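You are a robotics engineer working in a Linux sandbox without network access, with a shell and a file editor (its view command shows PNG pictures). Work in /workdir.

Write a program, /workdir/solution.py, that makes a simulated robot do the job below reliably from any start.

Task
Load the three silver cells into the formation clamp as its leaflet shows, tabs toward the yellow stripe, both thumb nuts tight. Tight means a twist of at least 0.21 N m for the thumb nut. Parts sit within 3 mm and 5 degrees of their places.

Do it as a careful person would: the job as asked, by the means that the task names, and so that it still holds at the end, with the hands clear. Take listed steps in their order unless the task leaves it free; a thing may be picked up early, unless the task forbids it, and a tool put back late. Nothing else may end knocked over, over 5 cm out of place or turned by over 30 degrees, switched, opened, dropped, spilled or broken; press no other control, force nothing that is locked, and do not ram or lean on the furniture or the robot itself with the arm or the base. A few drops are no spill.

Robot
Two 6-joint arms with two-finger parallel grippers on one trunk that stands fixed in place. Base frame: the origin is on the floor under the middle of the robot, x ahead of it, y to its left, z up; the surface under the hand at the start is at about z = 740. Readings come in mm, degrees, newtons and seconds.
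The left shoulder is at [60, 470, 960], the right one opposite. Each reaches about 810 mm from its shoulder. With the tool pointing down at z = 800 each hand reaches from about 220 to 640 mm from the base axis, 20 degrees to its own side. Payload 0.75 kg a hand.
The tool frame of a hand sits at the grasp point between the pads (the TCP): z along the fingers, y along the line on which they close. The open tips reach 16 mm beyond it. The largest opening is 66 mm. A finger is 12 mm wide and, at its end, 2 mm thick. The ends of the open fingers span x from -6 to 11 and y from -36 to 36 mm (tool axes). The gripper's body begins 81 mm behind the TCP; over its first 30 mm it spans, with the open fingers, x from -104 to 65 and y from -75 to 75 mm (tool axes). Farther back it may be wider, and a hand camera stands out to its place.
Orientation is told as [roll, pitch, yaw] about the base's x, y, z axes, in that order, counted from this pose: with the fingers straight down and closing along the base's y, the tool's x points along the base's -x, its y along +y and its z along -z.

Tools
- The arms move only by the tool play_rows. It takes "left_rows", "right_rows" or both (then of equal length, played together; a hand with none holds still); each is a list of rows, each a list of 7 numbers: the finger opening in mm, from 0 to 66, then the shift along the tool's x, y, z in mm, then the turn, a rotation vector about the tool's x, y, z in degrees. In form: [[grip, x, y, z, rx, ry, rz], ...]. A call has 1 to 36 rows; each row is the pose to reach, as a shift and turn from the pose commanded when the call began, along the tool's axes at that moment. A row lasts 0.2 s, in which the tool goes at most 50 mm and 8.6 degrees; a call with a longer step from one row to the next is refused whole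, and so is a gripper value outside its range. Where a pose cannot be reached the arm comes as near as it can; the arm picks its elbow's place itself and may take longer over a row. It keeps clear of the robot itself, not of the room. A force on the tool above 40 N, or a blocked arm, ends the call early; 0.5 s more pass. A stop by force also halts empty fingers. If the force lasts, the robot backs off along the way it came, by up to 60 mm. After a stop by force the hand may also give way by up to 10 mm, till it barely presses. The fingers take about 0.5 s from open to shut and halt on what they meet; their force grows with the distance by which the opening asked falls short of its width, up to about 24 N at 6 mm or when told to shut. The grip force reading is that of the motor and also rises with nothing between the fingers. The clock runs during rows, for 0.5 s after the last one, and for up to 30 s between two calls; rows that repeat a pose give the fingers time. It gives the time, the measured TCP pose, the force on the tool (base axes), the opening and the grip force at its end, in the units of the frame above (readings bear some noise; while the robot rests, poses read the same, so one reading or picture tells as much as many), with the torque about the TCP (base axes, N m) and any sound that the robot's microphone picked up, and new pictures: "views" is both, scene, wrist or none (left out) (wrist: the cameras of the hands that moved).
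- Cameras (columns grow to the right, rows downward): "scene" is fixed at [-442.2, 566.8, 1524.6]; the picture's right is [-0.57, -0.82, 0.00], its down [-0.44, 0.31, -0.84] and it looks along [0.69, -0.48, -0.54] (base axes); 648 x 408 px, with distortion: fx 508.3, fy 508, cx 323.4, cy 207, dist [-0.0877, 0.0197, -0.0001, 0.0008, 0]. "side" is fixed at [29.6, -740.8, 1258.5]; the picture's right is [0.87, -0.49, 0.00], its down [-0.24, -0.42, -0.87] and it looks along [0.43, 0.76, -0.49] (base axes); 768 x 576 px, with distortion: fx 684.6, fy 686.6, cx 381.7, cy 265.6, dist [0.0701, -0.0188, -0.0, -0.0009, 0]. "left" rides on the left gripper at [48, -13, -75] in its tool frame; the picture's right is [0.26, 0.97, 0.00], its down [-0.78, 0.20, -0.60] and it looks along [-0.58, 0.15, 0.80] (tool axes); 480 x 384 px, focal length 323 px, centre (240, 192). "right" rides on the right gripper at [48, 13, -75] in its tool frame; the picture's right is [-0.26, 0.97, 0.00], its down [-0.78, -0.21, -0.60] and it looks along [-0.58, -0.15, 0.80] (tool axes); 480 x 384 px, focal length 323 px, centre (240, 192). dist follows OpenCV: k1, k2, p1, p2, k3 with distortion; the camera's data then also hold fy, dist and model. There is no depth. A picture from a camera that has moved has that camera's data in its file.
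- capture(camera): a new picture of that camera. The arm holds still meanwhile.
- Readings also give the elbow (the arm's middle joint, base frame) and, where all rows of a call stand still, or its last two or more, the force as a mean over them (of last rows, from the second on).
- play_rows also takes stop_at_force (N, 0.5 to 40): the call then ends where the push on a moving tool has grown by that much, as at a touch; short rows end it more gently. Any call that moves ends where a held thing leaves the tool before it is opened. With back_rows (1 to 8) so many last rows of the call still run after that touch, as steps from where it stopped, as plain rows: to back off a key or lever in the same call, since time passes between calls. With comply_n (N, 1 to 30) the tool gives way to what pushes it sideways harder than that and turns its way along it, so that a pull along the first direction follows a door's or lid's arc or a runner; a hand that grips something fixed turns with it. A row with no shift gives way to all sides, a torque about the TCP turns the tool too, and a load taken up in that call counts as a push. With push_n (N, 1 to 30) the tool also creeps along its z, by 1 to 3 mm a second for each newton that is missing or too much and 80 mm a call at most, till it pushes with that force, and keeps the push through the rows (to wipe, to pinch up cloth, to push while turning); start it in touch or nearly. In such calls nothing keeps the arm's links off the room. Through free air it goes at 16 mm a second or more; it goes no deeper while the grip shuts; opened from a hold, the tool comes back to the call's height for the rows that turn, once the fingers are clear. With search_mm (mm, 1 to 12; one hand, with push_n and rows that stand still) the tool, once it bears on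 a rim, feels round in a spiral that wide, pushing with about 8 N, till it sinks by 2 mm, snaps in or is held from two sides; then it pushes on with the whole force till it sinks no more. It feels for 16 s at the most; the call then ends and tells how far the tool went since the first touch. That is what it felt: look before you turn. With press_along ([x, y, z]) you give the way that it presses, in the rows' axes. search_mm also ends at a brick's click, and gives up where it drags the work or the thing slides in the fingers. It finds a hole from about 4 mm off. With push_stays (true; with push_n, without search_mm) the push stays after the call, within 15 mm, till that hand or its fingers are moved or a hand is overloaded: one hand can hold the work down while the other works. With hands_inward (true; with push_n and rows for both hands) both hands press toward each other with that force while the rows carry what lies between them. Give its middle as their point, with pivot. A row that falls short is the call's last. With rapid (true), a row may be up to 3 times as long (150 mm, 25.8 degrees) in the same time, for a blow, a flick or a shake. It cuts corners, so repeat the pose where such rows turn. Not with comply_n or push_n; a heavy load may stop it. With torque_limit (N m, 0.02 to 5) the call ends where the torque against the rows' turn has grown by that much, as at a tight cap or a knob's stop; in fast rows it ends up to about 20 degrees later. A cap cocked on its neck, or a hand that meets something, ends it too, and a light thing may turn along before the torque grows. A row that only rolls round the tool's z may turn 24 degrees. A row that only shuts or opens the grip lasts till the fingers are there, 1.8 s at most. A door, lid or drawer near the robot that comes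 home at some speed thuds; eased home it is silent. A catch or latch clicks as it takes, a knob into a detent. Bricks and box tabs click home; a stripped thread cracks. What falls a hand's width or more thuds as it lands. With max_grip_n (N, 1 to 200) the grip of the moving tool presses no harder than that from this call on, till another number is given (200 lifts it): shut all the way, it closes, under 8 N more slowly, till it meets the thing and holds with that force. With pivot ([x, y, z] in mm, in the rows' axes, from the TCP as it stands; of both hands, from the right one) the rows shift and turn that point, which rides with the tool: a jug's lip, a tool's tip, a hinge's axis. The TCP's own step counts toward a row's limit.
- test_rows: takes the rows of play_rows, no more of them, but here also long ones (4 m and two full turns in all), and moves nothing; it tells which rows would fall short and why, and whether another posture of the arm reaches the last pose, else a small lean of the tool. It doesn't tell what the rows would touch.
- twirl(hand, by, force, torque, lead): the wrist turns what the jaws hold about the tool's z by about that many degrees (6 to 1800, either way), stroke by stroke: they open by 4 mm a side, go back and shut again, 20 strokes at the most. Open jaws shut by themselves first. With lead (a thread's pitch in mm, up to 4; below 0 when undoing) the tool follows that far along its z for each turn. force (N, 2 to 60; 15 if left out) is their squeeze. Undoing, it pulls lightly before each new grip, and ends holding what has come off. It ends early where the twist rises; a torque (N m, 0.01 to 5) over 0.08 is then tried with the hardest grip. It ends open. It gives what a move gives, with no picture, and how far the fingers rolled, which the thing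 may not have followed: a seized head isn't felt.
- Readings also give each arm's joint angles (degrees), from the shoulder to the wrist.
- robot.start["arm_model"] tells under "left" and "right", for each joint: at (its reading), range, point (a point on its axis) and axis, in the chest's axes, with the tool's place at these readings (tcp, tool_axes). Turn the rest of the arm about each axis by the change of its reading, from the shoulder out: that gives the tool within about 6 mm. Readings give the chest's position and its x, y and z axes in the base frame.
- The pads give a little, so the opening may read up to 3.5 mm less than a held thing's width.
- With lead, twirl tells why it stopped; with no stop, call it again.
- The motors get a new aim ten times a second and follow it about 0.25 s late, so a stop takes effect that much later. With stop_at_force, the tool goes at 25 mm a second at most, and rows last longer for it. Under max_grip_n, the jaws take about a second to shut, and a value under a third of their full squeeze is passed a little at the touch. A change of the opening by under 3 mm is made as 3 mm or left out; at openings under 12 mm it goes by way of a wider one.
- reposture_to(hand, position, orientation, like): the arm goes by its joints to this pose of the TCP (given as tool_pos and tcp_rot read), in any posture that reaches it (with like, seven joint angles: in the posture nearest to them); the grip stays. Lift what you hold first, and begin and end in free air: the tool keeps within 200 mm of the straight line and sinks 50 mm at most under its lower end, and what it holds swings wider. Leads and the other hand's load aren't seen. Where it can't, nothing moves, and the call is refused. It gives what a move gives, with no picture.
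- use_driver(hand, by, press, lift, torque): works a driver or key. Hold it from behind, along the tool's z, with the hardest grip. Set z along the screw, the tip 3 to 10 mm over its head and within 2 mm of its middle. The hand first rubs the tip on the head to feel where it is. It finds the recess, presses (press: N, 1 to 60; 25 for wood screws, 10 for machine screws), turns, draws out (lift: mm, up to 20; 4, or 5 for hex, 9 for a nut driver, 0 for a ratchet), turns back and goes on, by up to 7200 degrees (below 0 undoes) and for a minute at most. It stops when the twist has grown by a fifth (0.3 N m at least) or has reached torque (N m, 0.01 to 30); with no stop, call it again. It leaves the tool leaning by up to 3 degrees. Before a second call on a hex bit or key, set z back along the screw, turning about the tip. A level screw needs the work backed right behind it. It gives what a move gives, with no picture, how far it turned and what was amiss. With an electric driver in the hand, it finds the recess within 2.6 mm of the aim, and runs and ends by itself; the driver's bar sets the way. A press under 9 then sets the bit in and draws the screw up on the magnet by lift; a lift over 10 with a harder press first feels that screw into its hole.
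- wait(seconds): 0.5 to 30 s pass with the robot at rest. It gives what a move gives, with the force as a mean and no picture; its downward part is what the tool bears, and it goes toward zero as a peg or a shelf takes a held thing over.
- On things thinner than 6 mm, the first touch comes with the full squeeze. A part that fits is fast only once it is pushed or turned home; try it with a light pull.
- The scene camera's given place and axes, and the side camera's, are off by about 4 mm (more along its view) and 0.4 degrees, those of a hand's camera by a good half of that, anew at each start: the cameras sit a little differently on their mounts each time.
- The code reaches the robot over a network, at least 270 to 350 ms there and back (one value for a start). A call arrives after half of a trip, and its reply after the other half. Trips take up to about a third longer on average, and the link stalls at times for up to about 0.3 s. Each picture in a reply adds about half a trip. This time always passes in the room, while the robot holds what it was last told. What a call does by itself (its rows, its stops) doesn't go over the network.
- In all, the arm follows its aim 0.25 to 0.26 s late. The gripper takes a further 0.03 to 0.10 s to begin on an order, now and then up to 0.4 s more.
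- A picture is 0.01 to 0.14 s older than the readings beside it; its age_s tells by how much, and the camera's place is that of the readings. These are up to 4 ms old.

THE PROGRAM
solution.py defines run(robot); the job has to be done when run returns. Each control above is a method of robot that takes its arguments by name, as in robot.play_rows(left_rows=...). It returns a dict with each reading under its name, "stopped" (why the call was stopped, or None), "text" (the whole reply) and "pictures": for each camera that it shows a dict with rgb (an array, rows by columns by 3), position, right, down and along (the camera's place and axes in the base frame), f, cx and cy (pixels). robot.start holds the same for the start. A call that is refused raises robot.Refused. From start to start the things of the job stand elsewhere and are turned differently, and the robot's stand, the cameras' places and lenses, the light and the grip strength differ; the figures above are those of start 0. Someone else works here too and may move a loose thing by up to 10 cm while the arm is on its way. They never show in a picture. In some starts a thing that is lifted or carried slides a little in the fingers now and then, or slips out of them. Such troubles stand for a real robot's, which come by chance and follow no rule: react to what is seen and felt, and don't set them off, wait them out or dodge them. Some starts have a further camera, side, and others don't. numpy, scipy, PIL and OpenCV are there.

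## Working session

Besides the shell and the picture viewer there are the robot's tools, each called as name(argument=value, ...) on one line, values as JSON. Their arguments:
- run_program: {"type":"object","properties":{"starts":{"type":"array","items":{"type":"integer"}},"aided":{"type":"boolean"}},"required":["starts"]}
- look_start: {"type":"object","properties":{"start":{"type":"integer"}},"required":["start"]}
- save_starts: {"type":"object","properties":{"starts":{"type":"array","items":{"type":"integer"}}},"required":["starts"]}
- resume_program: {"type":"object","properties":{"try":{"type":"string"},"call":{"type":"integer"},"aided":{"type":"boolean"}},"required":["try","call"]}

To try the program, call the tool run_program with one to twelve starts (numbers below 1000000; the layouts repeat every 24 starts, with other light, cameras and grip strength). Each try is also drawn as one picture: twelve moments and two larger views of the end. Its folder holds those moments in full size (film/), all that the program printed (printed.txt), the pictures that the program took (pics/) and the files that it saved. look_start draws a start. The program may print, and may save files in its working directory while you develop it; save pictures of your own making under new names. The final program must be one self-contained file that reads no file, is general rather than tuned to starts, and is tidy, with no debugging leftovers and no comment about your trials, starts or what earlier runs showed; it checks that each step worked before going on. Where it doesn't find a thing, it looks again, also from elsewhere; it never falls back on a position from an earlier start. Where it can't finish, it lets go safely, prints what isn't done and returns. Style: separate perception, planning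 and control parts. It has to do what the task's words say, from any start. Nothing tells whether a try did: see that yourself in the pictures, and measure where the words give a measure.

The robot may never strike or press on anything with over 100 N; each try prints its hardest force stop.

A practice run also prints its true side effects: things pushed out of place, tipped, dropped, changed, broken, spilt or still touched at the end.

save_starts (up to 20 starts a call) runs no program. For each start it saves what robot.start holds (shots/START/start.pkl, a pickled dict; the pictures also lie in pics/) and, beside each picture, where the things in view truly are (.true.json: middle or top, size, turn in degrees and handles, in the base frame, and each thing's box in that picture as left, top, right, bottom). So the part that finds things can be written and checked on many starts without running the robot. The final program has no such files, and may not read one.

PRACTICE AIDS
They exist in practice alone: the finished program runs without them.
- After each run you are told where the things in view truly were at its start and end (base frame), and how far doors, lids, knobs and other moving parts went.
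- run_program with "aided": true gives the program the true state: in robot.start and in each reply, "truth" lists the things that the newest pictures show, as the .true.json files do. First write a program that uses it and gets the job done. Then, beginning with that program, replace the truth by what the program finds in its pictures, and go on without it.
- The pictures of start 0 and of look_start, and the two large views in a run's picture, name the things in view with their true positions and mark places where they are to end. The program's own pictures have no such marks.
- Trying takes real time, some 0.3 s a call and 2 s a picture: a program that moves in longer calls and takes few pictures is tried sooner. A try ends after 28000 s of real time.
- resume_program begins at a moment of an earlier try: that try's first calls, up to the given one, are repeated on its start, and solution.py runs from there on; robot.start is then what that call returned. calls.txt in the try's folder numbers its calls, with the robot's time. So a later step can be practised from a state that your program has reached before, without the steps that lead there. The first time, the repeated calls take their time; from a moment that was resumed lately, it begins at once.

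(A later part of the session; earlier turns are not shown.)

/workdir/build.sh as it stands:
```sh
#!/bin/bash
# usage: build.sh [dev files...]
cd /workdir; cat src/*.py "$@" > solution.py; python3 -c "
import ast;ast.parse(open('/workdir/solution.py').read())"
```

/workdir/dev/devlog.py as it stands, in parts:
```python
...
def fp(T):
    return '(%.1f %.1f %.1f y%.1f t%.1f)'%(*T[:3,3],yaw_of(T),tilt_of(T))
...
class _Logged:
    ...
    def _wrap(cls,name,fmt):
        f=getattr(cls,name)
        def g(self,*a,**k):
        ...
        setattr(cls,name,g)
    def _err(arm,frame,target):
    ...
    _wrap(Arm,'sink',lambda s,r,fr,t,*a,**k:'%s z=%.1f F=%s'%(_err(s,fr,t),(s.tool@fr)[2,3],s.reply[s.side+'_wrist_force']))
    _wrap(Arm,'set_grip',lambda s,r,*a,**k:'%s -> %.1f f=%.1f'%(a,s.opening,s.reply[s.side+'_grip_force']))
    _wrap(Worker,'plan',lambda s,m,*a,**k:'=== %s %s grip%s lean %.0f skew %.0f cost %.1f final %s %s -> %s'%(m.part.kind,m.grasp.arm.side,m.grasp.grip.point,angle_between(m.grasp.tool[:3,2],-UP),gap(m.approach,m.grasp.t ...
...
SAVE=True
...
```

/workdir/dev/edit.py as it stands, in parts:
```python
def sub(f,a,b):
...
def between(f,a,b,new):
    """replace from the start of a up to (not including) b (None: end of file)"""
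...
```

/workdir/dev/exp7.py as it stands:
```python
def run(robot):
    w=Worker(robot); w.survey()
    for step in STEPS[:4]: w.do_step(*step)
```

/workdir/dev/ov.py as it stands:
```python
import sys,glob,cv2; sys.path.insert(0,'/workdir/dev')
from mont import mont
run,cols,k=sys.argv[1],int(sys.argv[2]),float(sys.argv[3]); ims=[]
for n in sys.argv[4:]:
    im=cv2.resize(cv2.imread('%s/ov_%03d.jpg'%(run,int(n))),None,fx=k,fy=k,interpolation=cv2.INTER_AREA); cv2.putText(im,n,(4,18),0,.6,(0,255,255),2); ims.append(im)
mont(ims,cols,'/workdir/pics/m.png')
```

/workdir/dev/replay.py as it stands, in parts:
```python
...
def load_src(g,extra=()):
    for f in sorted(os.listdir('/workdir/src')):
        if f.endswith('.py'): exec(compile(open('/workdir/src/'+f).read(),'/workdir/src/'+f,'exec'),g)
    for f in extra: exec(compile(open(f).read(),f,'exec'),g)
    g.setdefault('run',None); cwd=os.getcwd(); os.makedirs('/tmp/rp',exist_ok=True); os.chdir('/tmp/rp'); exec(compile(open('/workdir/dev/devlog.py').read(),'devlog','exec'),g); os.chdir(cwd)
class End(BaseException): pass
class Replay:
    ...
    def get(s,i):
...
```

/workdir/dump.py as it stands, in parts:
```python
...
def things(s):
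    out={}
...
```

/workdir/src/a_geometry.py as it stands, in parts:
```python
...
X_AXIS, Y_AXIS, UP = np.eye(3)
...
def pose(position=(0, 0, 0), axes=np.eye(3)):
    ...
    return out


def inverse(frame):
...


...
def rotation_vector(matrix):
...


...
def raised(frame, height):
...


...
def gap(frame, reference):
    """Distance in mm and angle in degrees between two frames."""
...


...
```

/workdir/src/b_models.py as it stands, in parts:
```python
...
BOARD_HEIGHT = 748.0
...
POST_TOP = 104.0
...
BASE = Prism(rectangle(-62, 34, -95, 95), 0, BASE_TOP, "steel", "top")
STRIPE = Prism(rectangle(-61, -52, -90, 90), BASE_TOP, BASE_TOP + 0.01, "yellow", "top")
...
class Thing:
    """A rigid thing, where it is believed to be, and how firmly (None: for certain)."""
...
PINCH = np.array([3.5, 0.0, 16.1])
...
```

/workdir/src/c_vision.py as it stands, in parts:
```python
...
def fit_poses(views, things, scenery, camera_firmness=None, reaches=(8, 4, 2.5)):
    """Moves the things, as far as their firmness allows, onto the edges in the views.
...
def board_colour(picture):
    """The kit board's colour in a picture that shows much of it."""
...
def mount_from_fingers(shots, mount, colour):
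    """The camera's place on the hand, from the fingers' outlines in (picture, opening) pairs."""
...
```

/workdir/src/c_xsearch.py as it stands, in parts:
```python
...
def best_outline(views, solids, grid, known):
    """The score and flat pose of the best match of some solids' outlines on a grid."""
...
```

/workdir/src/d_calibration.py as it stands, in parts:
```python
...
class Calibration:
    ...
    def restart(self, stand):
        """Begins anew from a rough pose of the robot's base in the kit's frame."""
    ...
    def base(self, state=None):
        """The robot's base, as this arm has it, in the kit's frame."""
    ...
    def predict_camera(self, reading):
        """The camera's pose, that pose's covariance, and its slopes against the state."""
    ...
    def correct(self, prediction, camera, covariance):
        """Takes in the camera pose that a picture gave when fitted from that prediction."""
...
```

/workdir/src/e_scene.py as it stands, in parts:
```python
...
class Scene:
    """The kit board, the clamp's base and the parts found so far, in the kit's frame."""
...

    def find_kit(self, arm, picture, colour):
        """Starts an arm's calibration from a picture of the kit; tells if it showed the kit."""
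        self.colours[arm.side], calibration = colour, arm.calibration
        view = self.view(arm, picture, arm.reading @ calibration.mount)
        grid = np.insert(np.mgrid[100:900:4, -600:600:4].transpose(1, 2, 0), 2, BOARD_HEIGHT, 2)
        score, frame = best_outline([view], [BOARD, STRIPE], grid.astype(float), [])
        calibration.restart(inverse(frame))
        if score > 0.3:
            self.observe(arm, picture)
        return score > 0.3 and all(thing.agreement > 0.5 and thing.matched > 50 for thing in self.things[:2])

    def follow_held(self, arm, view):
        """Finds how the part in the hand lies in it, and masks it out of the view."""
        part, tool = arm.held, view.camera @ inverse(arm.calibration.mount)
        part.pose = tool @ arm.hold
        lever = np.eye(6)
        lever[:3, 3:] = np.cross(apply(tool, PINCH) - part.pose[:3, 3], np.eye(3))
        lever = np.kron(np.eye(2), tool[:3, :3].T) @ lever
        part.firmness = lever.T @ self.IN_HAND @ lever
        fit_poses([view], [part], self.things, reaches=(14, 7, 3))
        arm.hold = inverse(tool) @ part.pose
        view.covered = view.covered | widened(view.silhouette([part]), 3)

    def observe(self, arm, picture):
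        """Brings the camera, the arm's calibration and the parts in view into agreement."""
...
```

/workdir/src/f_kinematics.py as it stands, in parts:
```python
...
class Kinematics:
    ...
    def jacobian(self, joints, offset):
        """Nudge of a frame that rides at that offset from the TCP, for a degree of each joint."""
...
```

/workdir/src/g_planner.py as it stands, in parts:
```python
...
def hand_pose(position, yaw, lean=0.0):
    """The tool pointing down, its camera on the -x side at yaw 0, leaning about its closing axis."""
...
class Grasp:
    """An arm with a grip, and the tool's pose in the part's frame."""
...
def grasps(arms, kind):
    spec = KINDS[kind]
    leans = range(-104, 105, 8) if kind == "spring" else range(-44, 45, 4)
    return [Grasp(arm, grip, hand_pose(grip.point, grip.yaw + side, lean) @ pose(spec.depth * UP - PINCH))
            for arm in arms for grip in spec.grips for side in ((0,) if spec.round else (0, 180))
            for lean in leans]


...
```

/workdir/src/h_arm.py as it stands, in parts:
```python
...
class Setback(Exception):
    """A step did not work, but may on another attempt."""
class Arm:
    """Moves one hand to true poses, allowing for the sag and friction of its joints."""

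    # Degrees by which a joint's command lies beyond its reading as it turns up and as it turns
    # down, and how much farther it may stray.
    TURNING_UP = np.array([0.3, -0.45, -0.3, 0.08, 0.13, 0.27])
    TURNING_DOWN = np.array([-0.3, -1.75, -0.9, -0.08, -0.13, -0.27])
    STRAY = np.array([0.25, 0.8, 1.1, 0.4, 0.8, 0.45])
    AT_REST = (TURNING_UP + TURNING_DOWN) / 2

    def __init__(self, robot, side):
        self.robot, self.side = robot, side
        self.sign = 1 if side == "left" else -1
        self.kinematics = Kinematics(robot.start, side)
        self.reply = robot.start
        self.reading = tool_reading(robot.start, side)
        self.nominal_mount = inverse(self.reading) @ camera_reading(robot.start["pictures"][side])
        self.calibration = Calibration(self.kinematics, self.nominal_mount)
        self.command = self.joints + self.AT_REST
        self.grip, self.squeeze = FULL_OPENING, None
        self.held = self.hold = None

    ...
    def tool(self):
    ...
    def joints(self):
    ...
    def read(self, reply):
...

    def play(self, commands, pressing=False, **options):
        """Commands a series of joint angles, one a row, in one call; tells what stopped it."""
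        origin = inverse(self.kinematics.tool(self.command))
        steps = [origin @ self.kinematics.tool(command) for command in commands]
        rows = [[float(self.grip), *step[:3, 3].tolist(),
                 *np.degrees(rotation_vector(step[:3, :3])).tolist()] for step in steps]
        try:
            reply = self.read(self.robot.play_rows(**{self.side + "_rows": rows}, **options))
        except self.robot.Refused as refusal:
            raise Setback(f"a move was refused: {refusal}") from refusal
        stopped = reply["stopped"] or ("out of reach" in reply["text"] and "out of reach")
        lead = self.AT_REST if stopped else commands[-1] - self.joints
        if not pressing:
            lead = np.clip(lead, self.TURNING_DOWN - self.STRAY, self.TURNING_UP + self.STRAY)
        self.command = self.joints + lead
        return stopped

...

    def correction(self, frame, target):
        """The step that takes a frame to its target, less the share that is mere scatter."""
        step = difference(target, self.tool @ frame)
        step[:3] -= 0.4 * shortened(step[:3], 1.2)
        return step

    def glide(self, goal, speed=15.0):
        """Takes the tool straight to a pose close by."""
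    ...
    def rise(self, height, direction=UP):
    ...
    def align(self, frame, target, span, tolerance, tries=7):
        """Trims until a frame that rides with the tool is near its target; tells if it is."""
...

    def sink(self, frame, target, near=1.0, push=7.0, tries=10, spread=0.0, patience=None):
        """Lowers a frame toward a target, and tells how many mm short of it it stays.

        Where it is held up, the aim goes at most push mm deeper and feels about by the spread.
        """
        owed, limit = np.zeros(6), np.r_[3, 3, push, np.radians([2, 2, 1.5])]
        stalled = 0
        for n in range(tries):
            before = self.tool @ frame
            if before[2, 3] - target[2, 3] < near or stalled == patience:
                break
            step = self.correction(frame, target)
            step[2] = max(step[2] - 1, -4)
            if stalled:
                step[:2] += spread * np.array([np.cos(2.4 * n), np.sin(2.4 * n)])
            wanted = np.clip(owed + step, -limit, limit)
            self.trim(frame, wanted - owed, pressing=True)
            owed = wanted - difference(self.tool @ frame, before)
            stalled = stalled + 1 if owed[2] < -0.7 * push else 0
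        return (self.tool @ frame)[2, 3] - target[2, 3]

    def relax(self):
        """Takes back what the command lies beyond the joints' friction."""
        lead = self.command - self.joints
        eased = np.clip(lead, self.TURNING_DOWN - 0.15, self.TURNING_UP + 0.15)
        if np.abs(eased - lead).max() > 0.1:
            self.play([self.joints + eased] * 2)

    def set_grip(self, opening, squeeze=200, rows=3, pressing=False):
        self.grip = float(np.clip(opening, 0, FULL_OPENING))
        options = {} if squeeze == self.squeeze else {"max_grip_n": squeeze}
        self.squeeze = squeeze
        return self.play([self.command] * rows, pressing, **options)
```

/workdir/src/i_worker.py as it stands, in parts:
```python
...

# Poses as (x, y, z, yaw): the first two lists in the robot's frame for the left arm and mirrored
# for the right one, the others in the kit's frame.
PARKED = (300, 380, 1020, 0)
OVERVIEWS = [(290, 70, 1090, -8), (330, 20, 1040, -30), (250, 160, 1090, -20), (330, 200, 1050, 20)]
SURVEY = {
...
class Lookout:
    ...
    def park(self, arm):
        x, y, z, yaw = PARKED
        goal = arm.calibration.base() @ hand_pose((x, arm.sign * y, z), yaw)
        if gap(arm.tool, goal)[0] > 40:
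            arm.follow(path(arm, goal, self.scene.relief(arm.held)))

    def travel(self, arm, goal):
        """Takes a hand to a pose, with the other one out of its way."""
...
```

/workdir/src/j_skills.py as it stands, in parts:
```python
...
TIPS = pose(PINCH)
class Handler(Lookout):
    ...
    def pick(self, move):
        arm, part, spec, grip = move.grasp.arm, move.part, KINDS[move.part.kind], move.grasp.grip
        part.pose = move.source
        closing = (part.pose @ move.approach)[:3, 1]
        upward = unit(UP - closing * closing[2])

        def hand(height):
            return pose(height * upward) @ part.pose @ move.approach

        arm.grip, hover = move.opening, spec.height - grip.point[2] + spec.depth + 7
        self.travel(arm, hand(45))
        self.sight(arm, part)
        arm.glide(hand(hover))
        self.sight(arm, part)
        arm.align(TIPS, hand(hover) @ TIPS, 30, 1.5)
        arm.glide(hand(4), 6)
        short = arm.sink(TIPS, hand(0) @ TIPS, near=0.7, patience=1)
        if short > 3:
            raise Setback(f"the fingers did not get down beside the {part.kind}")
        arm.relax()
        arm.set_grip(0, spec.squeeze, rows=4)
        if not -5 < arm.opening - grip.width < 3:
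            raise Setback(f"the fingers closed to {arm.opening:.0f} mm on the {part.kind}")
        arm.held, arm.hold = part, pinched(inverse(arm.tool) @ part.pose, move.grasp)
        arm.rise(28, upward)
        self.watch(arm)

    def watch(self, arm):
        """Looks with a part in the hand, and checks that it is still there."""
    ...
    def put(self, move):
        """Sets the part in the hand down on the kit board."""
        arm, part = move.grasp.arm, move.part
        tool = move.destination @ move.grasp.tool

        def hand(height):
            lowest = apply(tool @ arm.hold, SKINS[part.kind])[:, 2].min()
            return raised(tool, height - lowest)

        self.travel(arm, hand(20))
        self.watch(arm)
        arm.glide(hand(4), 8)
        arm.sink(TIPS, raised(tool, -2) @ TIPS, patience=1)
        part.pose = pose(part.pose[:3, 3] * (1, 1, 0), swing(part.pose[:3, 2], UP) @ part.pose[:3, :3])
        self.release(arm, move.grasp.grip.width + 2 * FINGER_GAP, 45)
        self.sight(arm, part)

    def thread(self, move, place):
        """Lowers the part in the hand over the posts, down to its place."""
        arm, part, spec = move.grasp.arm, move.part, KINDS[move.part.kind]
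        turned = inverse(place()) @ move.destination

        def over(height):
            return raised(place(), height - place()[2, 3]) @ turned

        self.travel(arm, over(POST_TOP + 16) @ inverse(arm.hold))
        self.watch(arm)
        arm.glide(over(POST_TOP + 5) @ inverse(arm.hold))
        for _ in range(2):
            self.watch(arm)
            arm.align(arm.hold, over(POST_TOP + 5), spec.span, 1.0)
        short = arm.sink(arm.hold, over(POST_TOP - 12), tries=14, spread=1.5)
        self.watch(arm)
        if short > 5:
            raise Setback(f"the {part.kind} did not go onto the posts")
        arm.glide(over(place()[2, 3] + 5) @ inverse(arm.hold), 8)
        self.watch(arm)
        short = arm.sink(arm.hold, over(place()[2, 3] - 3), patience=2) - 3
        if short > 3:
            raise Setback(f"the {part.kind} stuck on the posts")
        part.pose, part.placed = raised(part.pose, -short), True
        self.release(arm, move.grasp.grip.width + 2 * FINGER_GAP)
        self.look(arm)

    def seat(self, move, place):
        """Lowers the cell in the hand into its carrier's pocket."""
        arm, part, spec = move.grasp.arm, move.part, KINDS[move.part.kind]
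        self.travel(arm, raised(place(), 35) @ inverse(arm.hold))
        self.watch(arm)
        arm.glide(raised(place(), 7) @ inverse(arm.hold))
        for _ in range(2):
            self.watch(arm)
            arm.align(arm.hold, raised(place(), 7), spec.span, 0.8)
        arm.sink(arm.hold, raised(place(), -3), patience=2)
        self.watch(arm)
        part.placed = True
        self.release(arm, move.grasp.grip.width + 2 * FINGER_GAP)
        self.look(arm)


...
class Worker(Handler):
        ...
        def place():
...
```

```bash
cd /workdir && python3 dev/ov.py runs/014_start12 2 0.6 1 2 3 9; python3 - <<'E'
from dump import things
for s in range(24):
    T=things(s); b=[t for t in T if t['name']=='clamp base'][0]; k=[t for t in T if 'board' in t['name']][0]
    print(s,[round(x-y) for x,y in zip(k['centre'],b['centre'])],b['yaw'],k['yaw'],end='; ')
E
```

```text
0 [-6, 0, -52] -90.0 -90.0; 1 [-6, 0, -52] -90.0 -90.0; 2 [-6, 0, -52] -90.0 -90.0; 3 [-6, 0, -52] -90.0 -90.0; 4 [-6, 0, -52] -90.0 -90.0; 5 [-6, 0, -52] -90.0 -90.0; 6 [-6, 0, -52] -90.0 -90.0; 7 [-6, 0, -52] -90.0 -90.0; 8 [-6, 0, -52] -90.0 -90.0; 9 [-6, 0, -52] -90.0 -90.0; 10 [-6, 0, -52] -90.0 -90.0; 11 [-6, 0, -52] -90.0 -90.0; 12 [-6, 0, -52] -90.0 -90.0; 13 [-6, 0, -52] -90.0 -90.0; 14 [-6, 0, -52] -90.0 -90.0; 15 [-6, 0, -52] -90.0 -90.0; 16 [-6, 0, -52] -90.0 -90.0; 17 [-6, 0, -52] -90.0 -90.0; 18 [-6, 0, -52] -90.0 -90.0; 19 [-6, 0, -52] -90.0 -90.0; 20 [-6, 0, -52] -90.0 -90.0; 21 [-6, 0, -52] -90.0 -90.0; 22 [-6, 0, -52] -90.0 -90.0; 23 [-6, 0, -52] -90.0 -90.0; 
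```

View /workdir/pics/m.png

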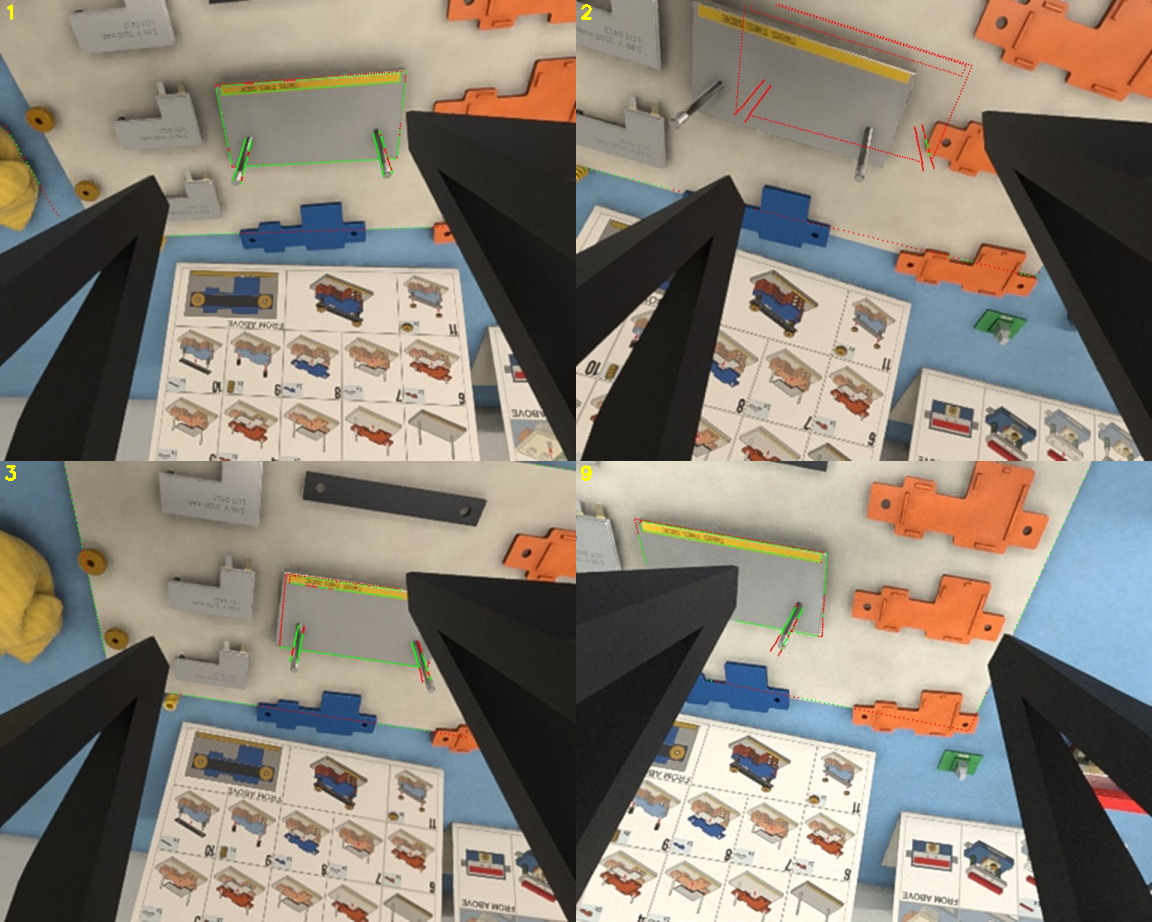

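```bash
cd /workdir && mkdir -p bak/s1 && cp src/*.py bak/s1/ && python3 - <<'E'
import sys; sys.path.insert(0,'dev')
from edit import *
between('h_arm.py','    # Degrees by which','    def __init__(self, robot, side)','''    # Degrees by which a joint's command lies beyond its reading as it turns up and as it turns down.
    TURNING_UP = np.array([0.3, -0.55, -0.3, 0.08, 0.13, 0.3])
    TURNING_DOWN = np.array([-0.3, -1.65, -0.9, -0.08, -0.13, -0.3])
    AT_REST = (TURNING_UP + TURNING_DOWN) / 2

''')
between('h_arm.py','    def play(self','    def correction','''    def play(self, commands, **options):
        """Commands a series of joint angles, one a row, in one call; tells what stopped it."""
        origin = inverse(self.kinematics.tool(self.command))
        steps = [origin @ self.kinematics.tool(command) for command in commands]
        rows = [[float(self.grip), *step[:3, 3].tolist(),
                 *np.degrees(rotation_vector(step[:3, :3])).tolist()] for step in steps]
        try:
            reply = self.read(self.robot.play_rows(**{self.side + "_rows": rows}, **options))
        except self.robot.Refused as refusal:
            raise Setback(f"a move was refused: {refusal}") from refusal
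        stopped = reply["stopped"] or ("out of reach" in reply["text"] and "out of reach")
        self.command = self.joints + self.AT_REST if stopped else commands[-1]
        return stopped

    def anchor(self, lead):
        """Draws the reckoned command toward the lead that the joints should have in free air."""
        self.command = self.command + 0.6 * (self.joints + lead - self.command)

    def follow(self, route, speed=30.0, **options):
        """Goes through a list of joint angles at up to that many mm a row, easing in and out."""
        route = np.array([self.joints] + list(route))
        tools = [self.kinematics.tool(joints) for joints in route]
        legs = [gap(a, b) for a, b in zip(tools, tools[1:])]
        marks = np.r_[0, np.cumsum([max(mm / speed, degrees / 6.0, 1e-6) for mm, degrees in legs])]
        rows = int(np.ceil(marks[-1])) + 2
        pace = np.minimum(1, np.minimum(np.arange(1, rows + 1), np.arange(rows, 0, -1)) / 2.0)
        stations = np.r_[0, np.cumsum(pace)] * marks[-1] / pace.sum()
        path = np.array([np.interp(stations, marks, column) for column in route.T]).T
        lead, commands = self.command - self.joints, []
        for before, here in zip(path, path[1:]):
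            lead = np.clip(lead + 2 * (here - before), self.TURNING_DOWN, self.TURNING_UP)
            commands.append(here + lead)
        for first in range(0, len(commands), 34):
            stopped = self.play(commands[first:first + 34], **options)
            if stopped:
                raise Setback(f"the {self.side} arm was stopped: {stopped}")
        self.anchor(lead)

    def slopes(self, frame):
        """Nudge, in the kit's axes, of a frame that rides with the tool, for a degree of each joint."""
        into = np.kron(np.eye(2), self.calibration.base()[:3, :3])
        return into @ self.kinematics.jacobian(self.joints, frame[:3, 3])

    def turns_for(self, frame, step):
        """The joint turns that nudge a frame by a small step, and the play to take up before.

        The waist and shoulder stick, so the wrist stands in for them at the price of a slight
        tilt where they would have to reverse.
        """
        lead = self.command - self.joints
        scale = np.r_[0.4, 0.4, 0.6, np.radians([1.0, 1.0, 0.25])]
        slopes, wanted = self.slopes(frame) / scale[:, None], step / scale
        effort = np.diag([6.0, 1.0, 0.5, 0.1, 0.1, 0.1])
        options = []
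        for waist, shoulder in ((0, 0), (0, 1), (1, 0), (1, 1)):
            used = slopes * (waist, shoulder, 1, 1, 1, 1)
            turns = np.linalg.solve(used.T @ used + effort, used.T @ wanted)
            play = np.where(turns > 0, np.maximum(self.TURNING_UP - lead, 0),
                            np.minimum(self.TURNING_DOWN - lead, 0)) * (np.abs(turns) > 0.04)
            cost = np.sum((wanted - used @ turns) ** 2) + turns @ effort @ turns + 3 * np.abs(play[:2]).sum()
            options.append((cost, turns, play * (0.7, 0.7, 0.5, 0, 0, 0.5)))
        return min(options, key=lambda option: option[0])[1:]

    def trim(self, frame, step, pressing=False):
        """Nudges a frame that rides with the tool by a small step."""
        before, turns = self.joints, sum(self.turns_for(frame, step))
        rows = 2 + int(np.abs(turns).max() / 1.2)
        self.play([self.command + turns * (n + 1) / rows for n in range(rows)])
        if not pressing:
            moved, lead = self.joints - before, self.command - self.joints
            self.anchor(np.clip(lead + 4 * moved, self.TURNING_DOWN, self.TURNING_UP))

    def feel(self, frame, target, sway, rows=24):
        """Lowers a frame slowly toward a target while the wrist circles it by up to sway mm.

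        Tells how many mm above the target it stays.
        """
        turns, play = self.turns_for(frame, self.correction(frame, target))
        wrist = np.vstack([np.zeros((3, 2)), np.linalg.pinv(self.slopes(frame)[[0, 1, 5], 3:])[:, :2]])
        commands = []
        for n in range(1, rows + 1):
            circling = sway * np.sin(np.pi * n / rows) * np.array([np.cos(1.1 * n), np.sin(1.1 * n)])
            commands.append(self.command + play * min(1, n / 3) + turns * min(1, 1.6 * n / rows)
                            + wrist @ circling)
        self.play(commands)
        return (self.tool @ frame)[2, 3] - target[2, 3]

''')
between('h_arm.py','    def sink(self','    def relax','''    def sink(self, frame, target, near=1.0, push=5.0):
        """Lowers a frame till it is near a target or held up; tells how many mm above it it stays."""
        owed = 0.0
        for _ in range(6):
            height = (self.tool @ frame)[2, 3]
            if height - target[2, 3] < near or owed > 0.8 * push:
                break
            step = self.correction(frame, target)
            step[2] = max(step[2] - 0.7, owed - push)
            self.trim(frame, step, pressing=True)
            owed = max(0.0, owed - step[2] - height + (self.tool @ frame)[2, 3])
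        return (self.tool @ frame)[2, 3] - target[2, 3]

''')
sub('h_arm.py','''rows=3, pressing=False):''','''rows=3):''')
sub('h_arm.py','''self.play([self.command] * rows, pressing, **options)''','''self.play([self.command] * rows, **options)''')
between('e_scene.py','    def find_kit','    def follow_held','''    def find_kit(self, arm, picture, colour):
        """Starts an arm's calibration from a picture of the kit; tells if it showed the kit."""
        self.colours[arm.side], calibration = colour, arm.calibration
        view = self.view(arm, picture, arm.reading @ calibration.mount)
        grid = np.insert(np.mgrid[100:900:3, -600:600:3].transpose(1, 2, 0), 2, BOARD_HEIGHT, 2)
        score, frame = best_outline([view], [BASE, STRIPE], grid.astype(float), [])
        calibration.restart(self.base.pose @ inverse(frame))
        prediction = calibration.predict_camera(arm.reading)
        view.camera, base = prediction[0], Thing("base", self.base.pose)
        covariances = fit_poses([view], [base], [base], np.linalg.inv(prediction[1]), (18, 12, 6, 3))
        if score < 0.25 or base.agreement < 0.6 or base.matched < 150:
            return False
        calibration.correct(prediction, view.camera, 4 * covariances[0])
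        self.observe(arm, picture)
        return True

''')
sub('i_worker.py','''OVERVIEWS = [(290, 70, 1090, -8), (330, 20, 1040, -30), (250, 160, 1090, -20), (330, 200, 1050, 20)]''',
'''OVERVIEWS = [(320, 110, 1075, -25, 14), (290, 70, 1090, -8, 0), (330, 30, 1020, -40, 10), (330, 200, 1050, 20, 10)]''')
sub('i_worker.py','PARKED = (300, 380, 1020, 0)','PARKED = (300, 380, 1020, 0, 0)')
sub('i_worker.py','# Poses as (x, y, z, yaw): the','# Poses as (x, y, z, yaw, lean): the')
sub('i_worker.py','''x, y, z, yaw):
        arm.follow([arm.kinematics.joints(hand_pose((x, arm.sign * y, z), arm.sign * yaw))])''','''x, y, z, yaw, lean):
        arm.follow([arm.kinematics.joints(hand_pose((x, arm.sign * y, z), arm.sign * yaw, lean))])''')
sub('i_worker.py','x, y, z, yaw = PARKED','x, y, z, yaw, _ = PARKED')
sub('g_planner.py','''    return [Grasp(arm, grip, hand_pose(grip.point, grip.yaw + side, lean) @ pose(spec.depth * UP - PINCH))
''','''    return [Grasp(arm, grip, raised(hand_pose(grip.point, grip.yaw + side, lean) @ pose(spec.depth * UP - PINCH),
                                    0 if spec.round else 3 * abs(np.sin(np.radians(lean)))))
''')
sub('j_skills.py','near=0.7, patience=1)','near=1.0)')
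sub('j_skills.py','raised(tool, -2) @ TIPS, patience=1)','raised(tool, -2) @ TIPS)')
between('j_skills.py','        self.travel(arm, over(POST_TOP + 16)','        part.pose, part.placed = raised','''        self.travel(arm, over(POST_TOP + 20) @ inverse(arm.hold))
        for _ in range(4):
            self.watch(arm)
            arm.glide(over(POST_TOP + 7) @ inverse(arm.hold))
            self.watch(arm)
            arm.align(arm.hold, over(POST_TOP + 5), spec.span, 1.3)
            if arm.feel(arm.hold, over(POST_TOP - 7), 2.5) < 4.5:
                break
            arm.rise(12)
        else:
            raise Setback(f"the {part.kind} did not go onto the posts")
        self.watch(arm)
        arm.glide(over(place()[2, 3] + 6) @ inverse(arm.hold), 8)
        self.watch(arm)
        short = arm.feel(arm.hold, over(place()[2, 3] - 4), 1.0, 10) - 4
        self.watch(arm)
        if short > 3:
            raise Setback(f"the {part.kind} stuck on the posts")
''')
between('j_skills.py','        arm.glide(raised(place(), 7)','        part.placed = True\n        self.release','''        arm.glide(raised(place(), 10) @ inverse(arm.hold))
        for _ in range(2):
            self.watch(arm)
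            arm.align(arm.hold, raised(place(), 7), spec.span, 1.2)
        arm.feel(arm.hold, raised(place(), -3), 2.0)
        self.watch(arm)
''')
sub('dev/devlog.py',"""    _wrap(Arm,'set_grip'""","""    _wrap(Arm,'feel',lambda s,r,fr,t,*a,**k:'%s z=%.1f F=%s'%(_err(s,fr,t),(s.tool@fr)[2,3],s.reply[s.side+'_wrist_force']))
    _wrap(Arm,'glide',lambda s,r,g,*a,**k:_err(s,TIPS,g@TIPS))
    _wrap(Arm,'set_grip'""")
E
cat > dev/t_kit2.py <<'E'
import sys; sys.path.insert(0,'/workdir/dev'); sys.path.insert(0,'/workdir')
from replay import *; from dump import things
load_src(globals()); SAVE=False
for run in sys.argv[1:]:
    R=Replay(run); ROBOT=_Logged(R); s=int(run.rstrip('/').split('start')[1])%24; b=[t for t in things(s) if t['name']=='clamp base'][0]['centre']
    for i,(n,kw,r) in enumerate(R.log):
        if n!='capture' : continue
        side=kw['camera']; last=R.log[i-1][2]
        if 'time_s' not in last or last[side+'_tool_pos'][2]<1000: continue
        arm=Arm(ROBOT,side); arm.read(last); pic=R.get(i)['pictures'][side]; col=board_colour(pic); sc=Scene(); t=time.time()
        arm.calibration.mount=mount_from_fingers([(pic,66),(R.start['pictures'][side],66)],arm.nominal_mount,col)
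        ok=sc.find_kit(arm,pic,col); o=inverse(arm.calibration.base())[:3,3]-(b[0]+14,b[1],748)
        print(run[-9:],i,side[0],ok,'board %d/%d base %d/%d'%(sc.board.matched,sc.board.expected,sc.base.matched,sc.base.expected),fp(sc.base.pose),o.round(0),'%.1fs'%(time.time()-t))
E
python3 dev/t_kit2.py runs/013_* runs/014_*
```

```text
Traceback (most recent call last):
  File "/workdir/dev/t_kit2.py", line 8, in <module>
    side=kw['camera']; last=R.log[i-1][2]
         ~~^^^^^^^^^^
KeyError: 'camera'
```

```bash
cd /workdir && sed -i "s/side=kw\['camera'\]; last/side=list(r['pictures'])[0]; last/" dev/t_kit2.py && python3 dev/t_kit2.py runs/013_* runs/014_* 2>&1 | cut -c1-150
```

```text
13_start0 4 r True board 128/134 base 343/416 (0.5 0.5 0.0 y-0.4 t0.0) [  3. -11.  -1.] 1.0s
13_start0 17 l True board 155/163 base 231/311 (-0.1 -0.1 0.0 y0.2 t0.0) [ 4.  0. -1.] 0.9s
3_start11 4 r True board 146/153 base 342/418 (0.0 0.1 0.0 y-0.2 t0.0) [-1. 12. -1.] 1.0s
3_start11 17 l True board 127/128 base 233/298 (0.2 -0.2 0.0 y0.1 t0.0) [10. 20. -1.] 0.9s
3_start19 4 r True board 145/174 base 259/338 (-0.1 0.4 0.0 y-0.2 t0.0) [ 0.  2. -1.] 0.9s
3_start19 17 l True board 159/187 base 359/486 (-0.3 0.1 0.0 y-0.1 t0.0) [ 2. 10.  0.] 1.0s
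3_start19 19 l True board 114/116 base 388/492 (0.1 0.0 0.0 y-0.2 t0.0) [-1.  8.  1.] 1.0s
3_start22 4 r True board 178/192 base 418/549 (-0.4 0.3 0.0 y-0.0 t0.0) [-7.  9. -3.] 1.0s
3_start22 17 l False board 0/0 base 0/0 (0.0 0.0 0.0 y0.0 t0.0) [ 29. 433.   0.] 0.9s
3_start22 19 l True board 126/138 base 350/433 (0.4 -0.3 0.0 y-0.1 t0.0) [26. 24.  2.] 1.0s
13_start3 4 r True board 133/165 base 403/521 (-0.2 -0.1 0.0 y-0.2 t0.0) [ 5. 17.  1.] 1.0s
13_start3 17 l True board 157/186 base 257/386 (-0.3 -0.2 0.0 y0.1 t0.0) [6. 1. 0.] 0.9s
13_start9 4 r True board 190/196 base 395/529 (-0.6 -0.6 0.0 y-0.2 t0.0) [-3. -2. -0.] 1.0s
13_start9 17 l False board 0/0 base 0/0 (0.0 0.0 0.0 y0.0 t0.0) [-225.  397.    0.] 0.9s
13_start9 19 l True board 166/189 base 345/490 (-0.6 -0.2 0.0 y-0.1 t0.0) [-18. -23.  -2.] 1.0s
4_start11 4 r True board 145/152 base 314/415 (-0.0 0.1 0.0 y-0.2 t0.0) [-1. 12. -1.] 1.0s
4_start11 17 l True board 129/130 base 223/295 (0.2 0.0 0.0 y0.2 t0.0) [10. 21. -1.] 1.0s
4_start12 4 r True board 59/95 base 411/540 (0.8 0.2 0.0 y-0.2 t0.0) [  1. -22.  -1.] 1.0s
4_start12 6 r True board 34/84 base 410/541 (0.4 0.0 0.0 y-0.1 t0.0) [  3. -11.  -0.] 1.0s
4_start12 8 r True board 74/115 base 330/443 (0.6 0.1 0.0 y-0.1 t0.0) [  8. -20.  -1.] 1.0s
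4_start12 21 l True board 40/101 base 313/406 (2.4 0.1 0.0 y-0.5 t0.0) [  1. -18.   5.] 1.0s
4_start12 23 l True board 47/88 base 365/463 (0.3 -0.1 0.0 y-0.1 t0.0) [ 7. -6.  4.] 1.0s
4_start12 25 l False board 0/0 base 0/0 (0.0 0.0 0.0 y0.0 t0.0) [100. 443.   0.] 0.9s
4_start12 27 l False board 0/0 base 0/0 (0.0 0.0 0.0 y0.0 t0.0) [-26. 596.   0.] 0.9s
```

```bash
cd /workdir && python3 - <<'E'
from dump import things
for s in range(24):
    T=things(s); k=[t for t in T if 'board' in t['name']][0]
    print(s,k.get('size'),end='; ')
print(); print({k:v for k,v in k.items()})
E
python3 dump.py 12 11 | cut -c1-900; ./build.sh dev/exp7.py dev/devlog.py
```

```text
0 [640.0, 340.0, 16.0]; 1 [640.0, 340.0, 16.0]; 2 [640.0, 340.0, 16.0]; 3 [640.0, 340.0, 16.0]; 4 [640.0, 340.0, 16.0]; 5 [640.0, 340.0, 16.0]; 6 [640.0, 340.0, 16.0]; 7 [640.0, 340.0, 16.0]; 8 [640.0, 340.0, 16.0]; 9 [640.0, 340.0, 16.0]; 10 [640.0, 340.0, 16.0]; 11 [640.0, 340.0, 16.0]; 12 [640.0, 340.0, 16.0]; 13 [640.0, 340.0, 16.0]; 14 [640.0, 340.0, 16.0]; 15 [640.0, 340.0, 16.0]; 16 [640.0, 340.0, 16.0]; 17 [640.0, 340.0, 16.0]; 18 [640.0, 340.0, 16.0]; 19 [640.0, 340.0, 16.0]; 20 [640.0, 340.0, 16.0]; 21 [640.0, 340.0, 16.0]; 22 [640.0, 340.0, 16.0]; 23 [640.0, 340.0, 16.0]; 
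{'name': 'clamp kit board', 'centre': [465.0, -130.0, 748.0], 'size': [640.0, 340.0, 16.0], 'yaw': -90.0, 'tilt': 0, 'foot_top_z': [740.0, 756.0], 'box': [0, 0, 342, 252]}
12 side base [421.0, -80.0] -90.0 car(571,157,754 y-84) spr(231,-85,752 y-167) spr(594,-313,752 y149) plate(576,-104,752 y-88) nut(397,-386,755 y31) nut(496,-375,755 y163) 
11 side base [471.0, -30.0] -90.0 spr(335,-339,760 y-123) spr(398,-117,760 y74) nut(469,-335,755 y178) nut(594,-342,755 y-25) 
clamp kit board (12, [415.0, -80.0, 748.0], [640.0, 340.0, 16.0])
knurled nut (12, [542.0, 400.0, 795.0], [26.0, 26.0, 14.0])
stop bar (12, [593.0, 400.0, 836.0], [136.0, 22.0, 14.0])
work t-shirt (11, [484.0, -494.0, 786.0], None)
```

run_program(starts=[11,12])

```text
start 11: the program ran to its end; ended at 267 s after 132 calls; force stops 0; side effects: none; picture: runs/015_start11/film.png
truly, at the start (base frame, mm): cell carrier middle [357.0, 185.0, 754.0], turned -90.0 degrees; bare pouch cell middle [346.0, -205.0, 758.0], turned -90.0 degrees; cell carrier middle [465.0, 185.0, 754.0], turned -90.0 degrees; bare pouch cell middle [454.0, -205.0, 758.0], turned -90.0 degrees; cell carrier middle [573.0, 185.0, 754.0], turned -90.0 degrees; bare pouch cell middle [562.0, -205.0, 758.0], turned -90.0 degrees; pressure plate middle [585.0, -30.0, 752.0], turned -90.0 degrees; die spring middle [335.0, -339.0, 760.0], turned -123.0 degrees; die spring middle [398.0, -117.0, 760.0], turned 74.0 degrees; bridge bar middle [340.0, -30.0, 752.0], turned -90.0 degrees; thumb nut middle [469.0, -335.0, 755.0], turned 178.0 degrees; thumb nut middle [594.0, -342.0, 755.0], turned -25.0 degrees; clamp base middle [471.0, -30.0, 800.0], turned -90.0 degrees; clamp kit board middle [465.0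, -30.0, 748.0], turned -90.0 degrees; work t-shirt middle [484.0, -494.0, 786.0], its own corners (two of the hem, then the upper outer ends) [[442.0, -591.0, 742.0], [460.0, -560.0, 741.0], [523.0, -591.0, 770.0], [510.0, -589.0, 744.0]], the middle of its top edge [506.0, -435.0, 819.0], 12% lying open
truly, at the end (base frame, mm): cell carrier middle [473.0, -30.0, 782.0], turned -90.0 degrees; bare pouch cell middle [346.0, -205.0, 758.0], turned -90.0 degrees; cell carrier middle [465.0, 185.0, 754.0], turned -90.0 degrees; bare pouch cell middle [466.0, -30.0, 786.0], turned -90.0 degrees; cell carrier middle [473.0, -30.0, 769.0], turned -90.0 degrees; bare pouch cell middle [477.0, -31.0, 775.0], turned -91.0 degrees; pressure plate middle [585.0, -30.0, 752.0], turned -90.0 degrees; die spring middle [335.0, -339.0, 760.0], turned -123.0 degrees; die spring middle [398.0, -117.0, 760.0], turned 74.0 degrees; bridge bar middle [340.0, -30.0, 752.0], turned -90.0 degrees; thumb nut middle [469.0, -335.0, 755.0], turned 178.0 degrees; thumb nut middle [594.0, -342.0, 755.0], turned -25.0 degrees; clamp base middle [471.0, -31.0, 800.0], turned -90.0 degrees; clamp kit board middle [465.0, -30.0, 748.0], turned -90.0 degrees; clamp leaflet middle [785.0, -81.0, 873.0], turned -92.0 degrees; knurled nut middle [592.0, 450.0, 795.0], turned -90.0 degrees
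cpu 22

start 12: the program crashed; ended at 277 s after 127 calls; force stops 0; side effects: none; picture: runs/015_start12/film.png
truly, at the start (base frame, mm): cell carrier middle [307.0, 135.0, 754.0], turned -90.0 degrees; bare pouch cell middle [296.0, -255.0, 758.0], turned -90.0 degrees; cell carrier middle [415.0, 135.0, 754.0], turned -90.0 degrees; bare pouch cell middle [404.0, -255.0, 758.0], turned -90.0 degrees; cell carrier middle [571.0, 157.0, 754.0], turned -84.0 degrees; bare pouch cell middle [512.0, -255.0, 758.0], turned -90.0 degrees; pressure plate middle [576.0, -104.0, 752.0], turned -88.0 degrees; die spring middle [231.0, -85.0, 752.0], turned -167.0 degrees; die spring middle [594.0, -313.0, 752.0], turned 149.0 degrees; bridge bar middle [290.0, -80.0, 752.0], turned -90.0 degrees; thumb nut middle [397.0, -386.0, 755.0], turned 31.0 degrees; thumb nut middle [496.0, -375.0, 755.0], turned 163.0 degrees; clamp base middle [421.0, -80.0, 800.0], turned -90.0 degrees; clamp kit board middle [415.0, -80.0, 748.0], turned -90.0 degrees; knurled nut middle [542.0, 400.0, 795.0], turned -90.0 degrees; stop bar middle [593.0, 400.0, 836.0], turned -90.0 degrees
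truly, at the end (base frame, mm): cell carrier middle [424.0, -80.0, 769.0], turned -90.0 degrees; bare pouch cell middle [296.0, -255.0, 758.0], turned -90.0 degrees; cell carrier middle [273.0, 79.0, 754.0], turned -135.0 degrees; bare pouch cell middle [418.0, -80.0, 773.0], turned -90.0 degrees; cell carrier middle [571.0, 157.0, 754.0], turned -84.0 degrees; bare pouch cell middle [512.0, -255.0, 758.0], turned -90.0 degrees; pressure plate middle [576.0, -103.0, 752.0], turned -87.0 degrees; die spring middle [231.0, -85.0, 752.0], turned -167.0 degrees; die spring middle [594.0, -313.0, 752.0], turned 149.0 degrees; bridge bar middle [290.0, -80.0, 752.0], turned -90.0 degrees; thumb nut middle [397.0, -386.0, 755.0], turned 31.0 degrees; thumb nut middle [496.0, -375.0, 755.0], turned 163.0 degrees; clamp kit board middle [415.0, -80.0, 748.0], turned -90.0 degrees; clamp base middle [421.0, -80.0, 800.0], turned -90.0 degrees; knurled nut middle [542.0, 400.0, 795.0], turned -90.0 degrees; stop bar middle [593.0, 400.0, 836.0], turned -90.0 degrees
cpu 28
Traceback (most recent call last):
  File "solution.py", line 1933, in run
    try: _run(r)
         ~~~~^^^
  File "solution.py", line 1840, in run
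    for step in STEPS[:4]: w.do_step(*step)
                           ~~~~~~~~~^^^^^^^
  File "solution.py", line 1926, in _step
    def _step(self,*a): ckpt(self,a); return _ds(self,*a)
                                             ~~~^^^^^^^^^
  File "solution.py", line 1827, in do_step
    self.pick(move)
    ~~~~~~~~~^^^^^^
  File "solution.py", line 1715, in pick
    arm.rise(28, upward)
    ~~~~~~~~^^^^^^^^^^^^
  File "solution.py", line 1517, in rise
    self.glide(within_reach(self, pose(height * direction) @ self.tool))
    ~~~~~~~~~~^^^^^^^^^^^^^^^^^^^^^^^^^^^^^^^^^^^^^^^^^^^^^^^^^^^^^^^^^^
  File "solution.py", line 1891, in g
    n=len(ROBOT.log); r=f(self,*a,**k); dlog(name,fmt(self,r,*a,**k),'(%d calls)'%(len(ROBOT.log)-n)); return r
                        ~^^^^^^^^^^^^^
  File "solution.py", line 1514, in glide
    self.follow(self.joints + joints[1:] - joints[0], speed)
    ~~~~~~~~~~~^^^^^^^^^^^^^^^^^^^^^^^^^^^^^^^^^^^^^^^^^^^^^
  File "solution.py", line 1451, in follow
    raise Setback(f"the {self.side} arm was stopped: {stopped}")
<run_path>.Setback: the right arm was stopped: stopped in row 4 (right hand): the held thing left the tool; the commanded pose is now the measured one
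```

```bash
cd /workdir && grep -n "CKPT" runs/015_start11/log.txt | head; sed -n '/CKPT 2[0-9] /,/CKPT.*carrier.*26/p' runs/015_start11/log.txt | cut -c1-200
```

```text
14:[26/11] CKPT 26 ('carrier', 0, 14)
44:[51/20] CKPT 51 ('cell', 0, 22)
71:[83/28] CKPT 83 ('carrier', 0, 26)
101:[110/37] CKPT 110 ('cell', 0, 34)
[26/11] CKPT 26 ('carrier', 0, 14)
[26/11] plan === carrier left grip(-37, 30, 4.5) lean 20 skew 0 cost 5.3 final True (100.4 215.4 -0.1 y0.0 t0.5) -> (0.2 -0.1 14.0 y-0.0 t0.0) (0 calls)
[28/12] look l (63 247 42) corr 0.9 -0.3 -0.6 car 103/107 car 117/119 | 
[29/12] glide [-0.5, -0.9, 0.1] [-0.1, 0.1, -0.3] (1 calls)
[30/13] look l (64 245 16) corr -0.0 0.1 -0.4 car 48/59 car 81/84 | 
[30/13] align True [-0.8, -0.8, -0.4] [0.2, 0.4, -0.3] (0 calls)
[31/13] glide [-0.6, -0.6, -0.2] [-0.0, -0.1, 0.1] (1 calls)
[32/13] sink [-0.6, -0.2, 0.3] [0.1, -0.1, -0.1] z=2.5 F=[-4.3, 2.1, 5.5] (1 calls)
[34/13] set_grip (0, 200) -> 53.5 f=22.4 (1 calls)
[35/13] glide [-2.4, 0.6, -6.6] [0.1, 0.7, -0.2] (1 calls)
[36/14]   held 63/64 change [0.3, 0.5, -0.5] [0.3, 0.3, 1.0] open 53.5
[36/14] look l (62 247 24) corr -0.0 0.3 0.3 car 59/65 car 63/64 | car(98.0 216.2 21.9 y-1.0 t0.6)
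[38/15]   held 57/62 change [0.1, -0.1, -0.1] [-0.6, 1.2, -0.6] open 53.5
[38/15] look l (-39 30 125) corr -0.4 -0.1 -0.6 boa 35/35 bas 29/29 car 57/62 cel 32/34 bar 84/100 | bas(0.2 -0.1 -0.0 y-0.0 t0.0) car(-2.5 0.2 123.1 y0.3 t1.1)
[39/15] glide [-0.9, 1.7, -0.4] [0.4, 0.1, 0.3] (1 calls)
[40/16]   held 61/62 change [0.4, -0.1, -0.6] [0.1, 1.3, -0.2] open 53.5
[40/16] look l (-37 32 113) corr 0.0 0.0 -0.4 boa 35/35 bas 21/21 car 61/62 cel 26/26 bar 80/95 | car(-0.3 1.9 110.5 y0.5 t1.3)
[41/16] align True [0.4, -0.4, -0.1] [-0.1, -0.7, -0.1] (1 calls)
[42/16] feel [-0.3, 0.1, -2.9] [-0.2, 0.2, -0.1] z=94.1 F=[-0.1, -2.6, 1.2] (1 calls)
[43/17]   held 63/63 change [0.0, -0.0, 0.0] [-0.0, -0.1, -0.0] open 53.5
[43/17] look l (-37 30 97) corr 0.0 -0.0 0.0 boa 33/34 bas 21/21 car 63/63 cel 20/20 bar 77/94 | car(-0.0 -0.1 94.1 y-0.0 t0.4)
[44/17] glide [11.1, -2.1, 29.1] [-1.4, -2.0, 0.3] (1 calls)
[45/18]   held 9/72 change [-4.0, 0.3, -0.8] [-0.2, -0.5, 0.4] open 47.2
[45/18] look l (-25 28 52) corr 0.0 -0.0 0.0 bas 11/79 car 9/72 bar 60/71 | 
[46/18] feel [8.2, -1.7, 6.1] [-1.6, -1.0, -0.3] z=16.1 F=[8.4, -7.9, 20.1] (1 calls)
[47/19]   held 0/61 change [0.0, 0.0, 0.0] [-0.0, 0.0, 0.0] open 42.9
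[47/19] look l (-24 29 18) corr 0.0 0.0 0.0 bas 4/83 car 0/61 | 
[49/19] set_grip (68.0,) -> 65.6 f=0.0 (1 calls)
[50/19] glide [-4.3, 4.3, -22.5] [1.3, 1.5, 0.0] (1 calls)
[51/20] look l (-31 26 26) corr 0.3 -0.0 0.0 bas 58/116 car 20/82 bar 25/38 | bas(0.1 -0.4 -0.0 y0.1 t0.0)
[51/20] CKPT 51 ('cell', 0, 22)
[51/20] plan === cell right grip(0, -12.0, 2) lean 12 skew 0 cost 4.7 final True (96.6 -175.4 6.6 y-0.1 t0.6) -> (8.4 -2.1 22.0 y-0.3 t0.0) (0 calls)
[54/21] look r (94 -184 44) corr 1.6 3.9 0.0 boa 27/28 cel 30/38 cel 110/113 nut 74/86 | 
[55/21] glide [-0.5, 1.9, -2.0] [-0.0, 0.3, 0.6] (1 calls)
[56/22] look r (95 -182 17) corr -0.3 0.3 -0.3 boa 14/16 cel 111/111 nut 35/42 | 
[61/22] align True [-0.7, 0.4, -1.0] [0.3, 0.7, 0.2] (5 calls)
[62/22] glide [1.6, -0.9, 1.2] [0.0, -0.1, -0.3] (1 calls)
[63/22] sink [-0.2, -1.6, -0.6] [-0.1, 0.3, -0.4] z=6.5 F=[-2.3, -2.1, 3.4] (1 calls)
[65/22] set_grip (0, 12) -> 35.4 f=9.7 (1 calls)
[66/22] glide [-1.6, -1.4, -6.8] [-0.4, 0.6, 0.1] (1 calls)
[67/23]   held 82/86 change [0.4, 0.2, -0.2] [-0.7, -0.3, 0.4] open 35.4
[67/23] look r (92 -185 24) corr 0.1 0.9 0.1 boa 21/21 cel 21/21 cel 82/86 nut 59/64 | cel(92.2 -172.5 29.1 y-0.4 t1.9)
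[69/24]   held 53/86 change [0.4, 0.1, -0.0] [-0.1, -1.0, -0.9] open 35.4
[69/24] look r (5 -13 55) corr -1.0 -2.7 -2.7 bas 92/124 car 11/29 cel 81/87 cel 53/86 pla 26/40 | bas(-0.8 -0.4 -0.0 y-0.2 t0.1) cel(4.7 0.4 60.5 y1.1 t1.1)
[70/24] glide [0.3, -2.1, 1.3] [-0.2, 0.1, 0.0] (1 calls)
[71/25]   held 74/86 change [-0.3, -0.0, -0.2] [-0.1, 0.8, 0.7] open 35.4
[71/25] look r (7 -17 27) corr -0.4 -0.4 -0.1 bas 78/128 car 17/67 cel 36/45 cel 74/86 pla 13/20 | bas(-0.9 -0.4 -0.1 y-0.2 t0.0) cel(7.3 -4.9 33.4 y-1.3 t0.7)
[73/25] align True [1.0, -0.7, 0.3] [1.3, 0.0, -0.1] (2 calls)
[74/26]   held 71/86 change [-0.1, 0.0, 0.0] [0.1, 0.1, 0.2] open 35.4
[74/26] look r (8 -15 23) corr 0.1 -0.0 0.1 bas 84/124 car 17/74 cel 27/36 cel 71/86 pla 16/19 | bas(-0.9 -0.6 -0.1 y-0.2 t0.0) cel(8.4 -2.9 29.4 y-0.9 t1.5)
[77/26] align True [0.5, 0.1, 0.2] [0.8, -0.1, 0.3] (3 calls)
[78/26] feel [1.7, 1.7, 10.0] [0.7, -0.5, 0.1] z=29.0 F=[-11.4, -12.5, 12.4] (1 calls)
[79/27]   held 66/85 change [-0.5, 1.9, -2.8] [0.5, 4.7, 3.0] open 35.4
[79/27] look r (9 -13 23) corr 0.0 -0.1 0.2 bas 78/126 car 16/74 cel 24/34 cel 66/85 pla 14/20 | bas(-1.0 -0.6 -0.2 y-0.2 t0.0) cel(10.9 -1.8 31.7 y-3.4 t5.4)
[81/27] set_grip (50.0,) -> 50.5 f=0.7 (1 calls)
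[82/27] glide [-3.3, -0.4, -8.3] [-0.8, 0.7, 0.3] (1 calls)
[83/28] look r (9 -13 45) corr -0.0 -0.1 0.0 bas 132/191 car 18/108 cel 64/76 cel 57/106 pla 24/35 | bas(-1.3 -0.7 -0.2 y-0.2 t0.0) cel(12.2 -1.0 30.5 y-3.9 t6.2)
[83/28] CKPT 83 ('carrier', 0, 26)
```

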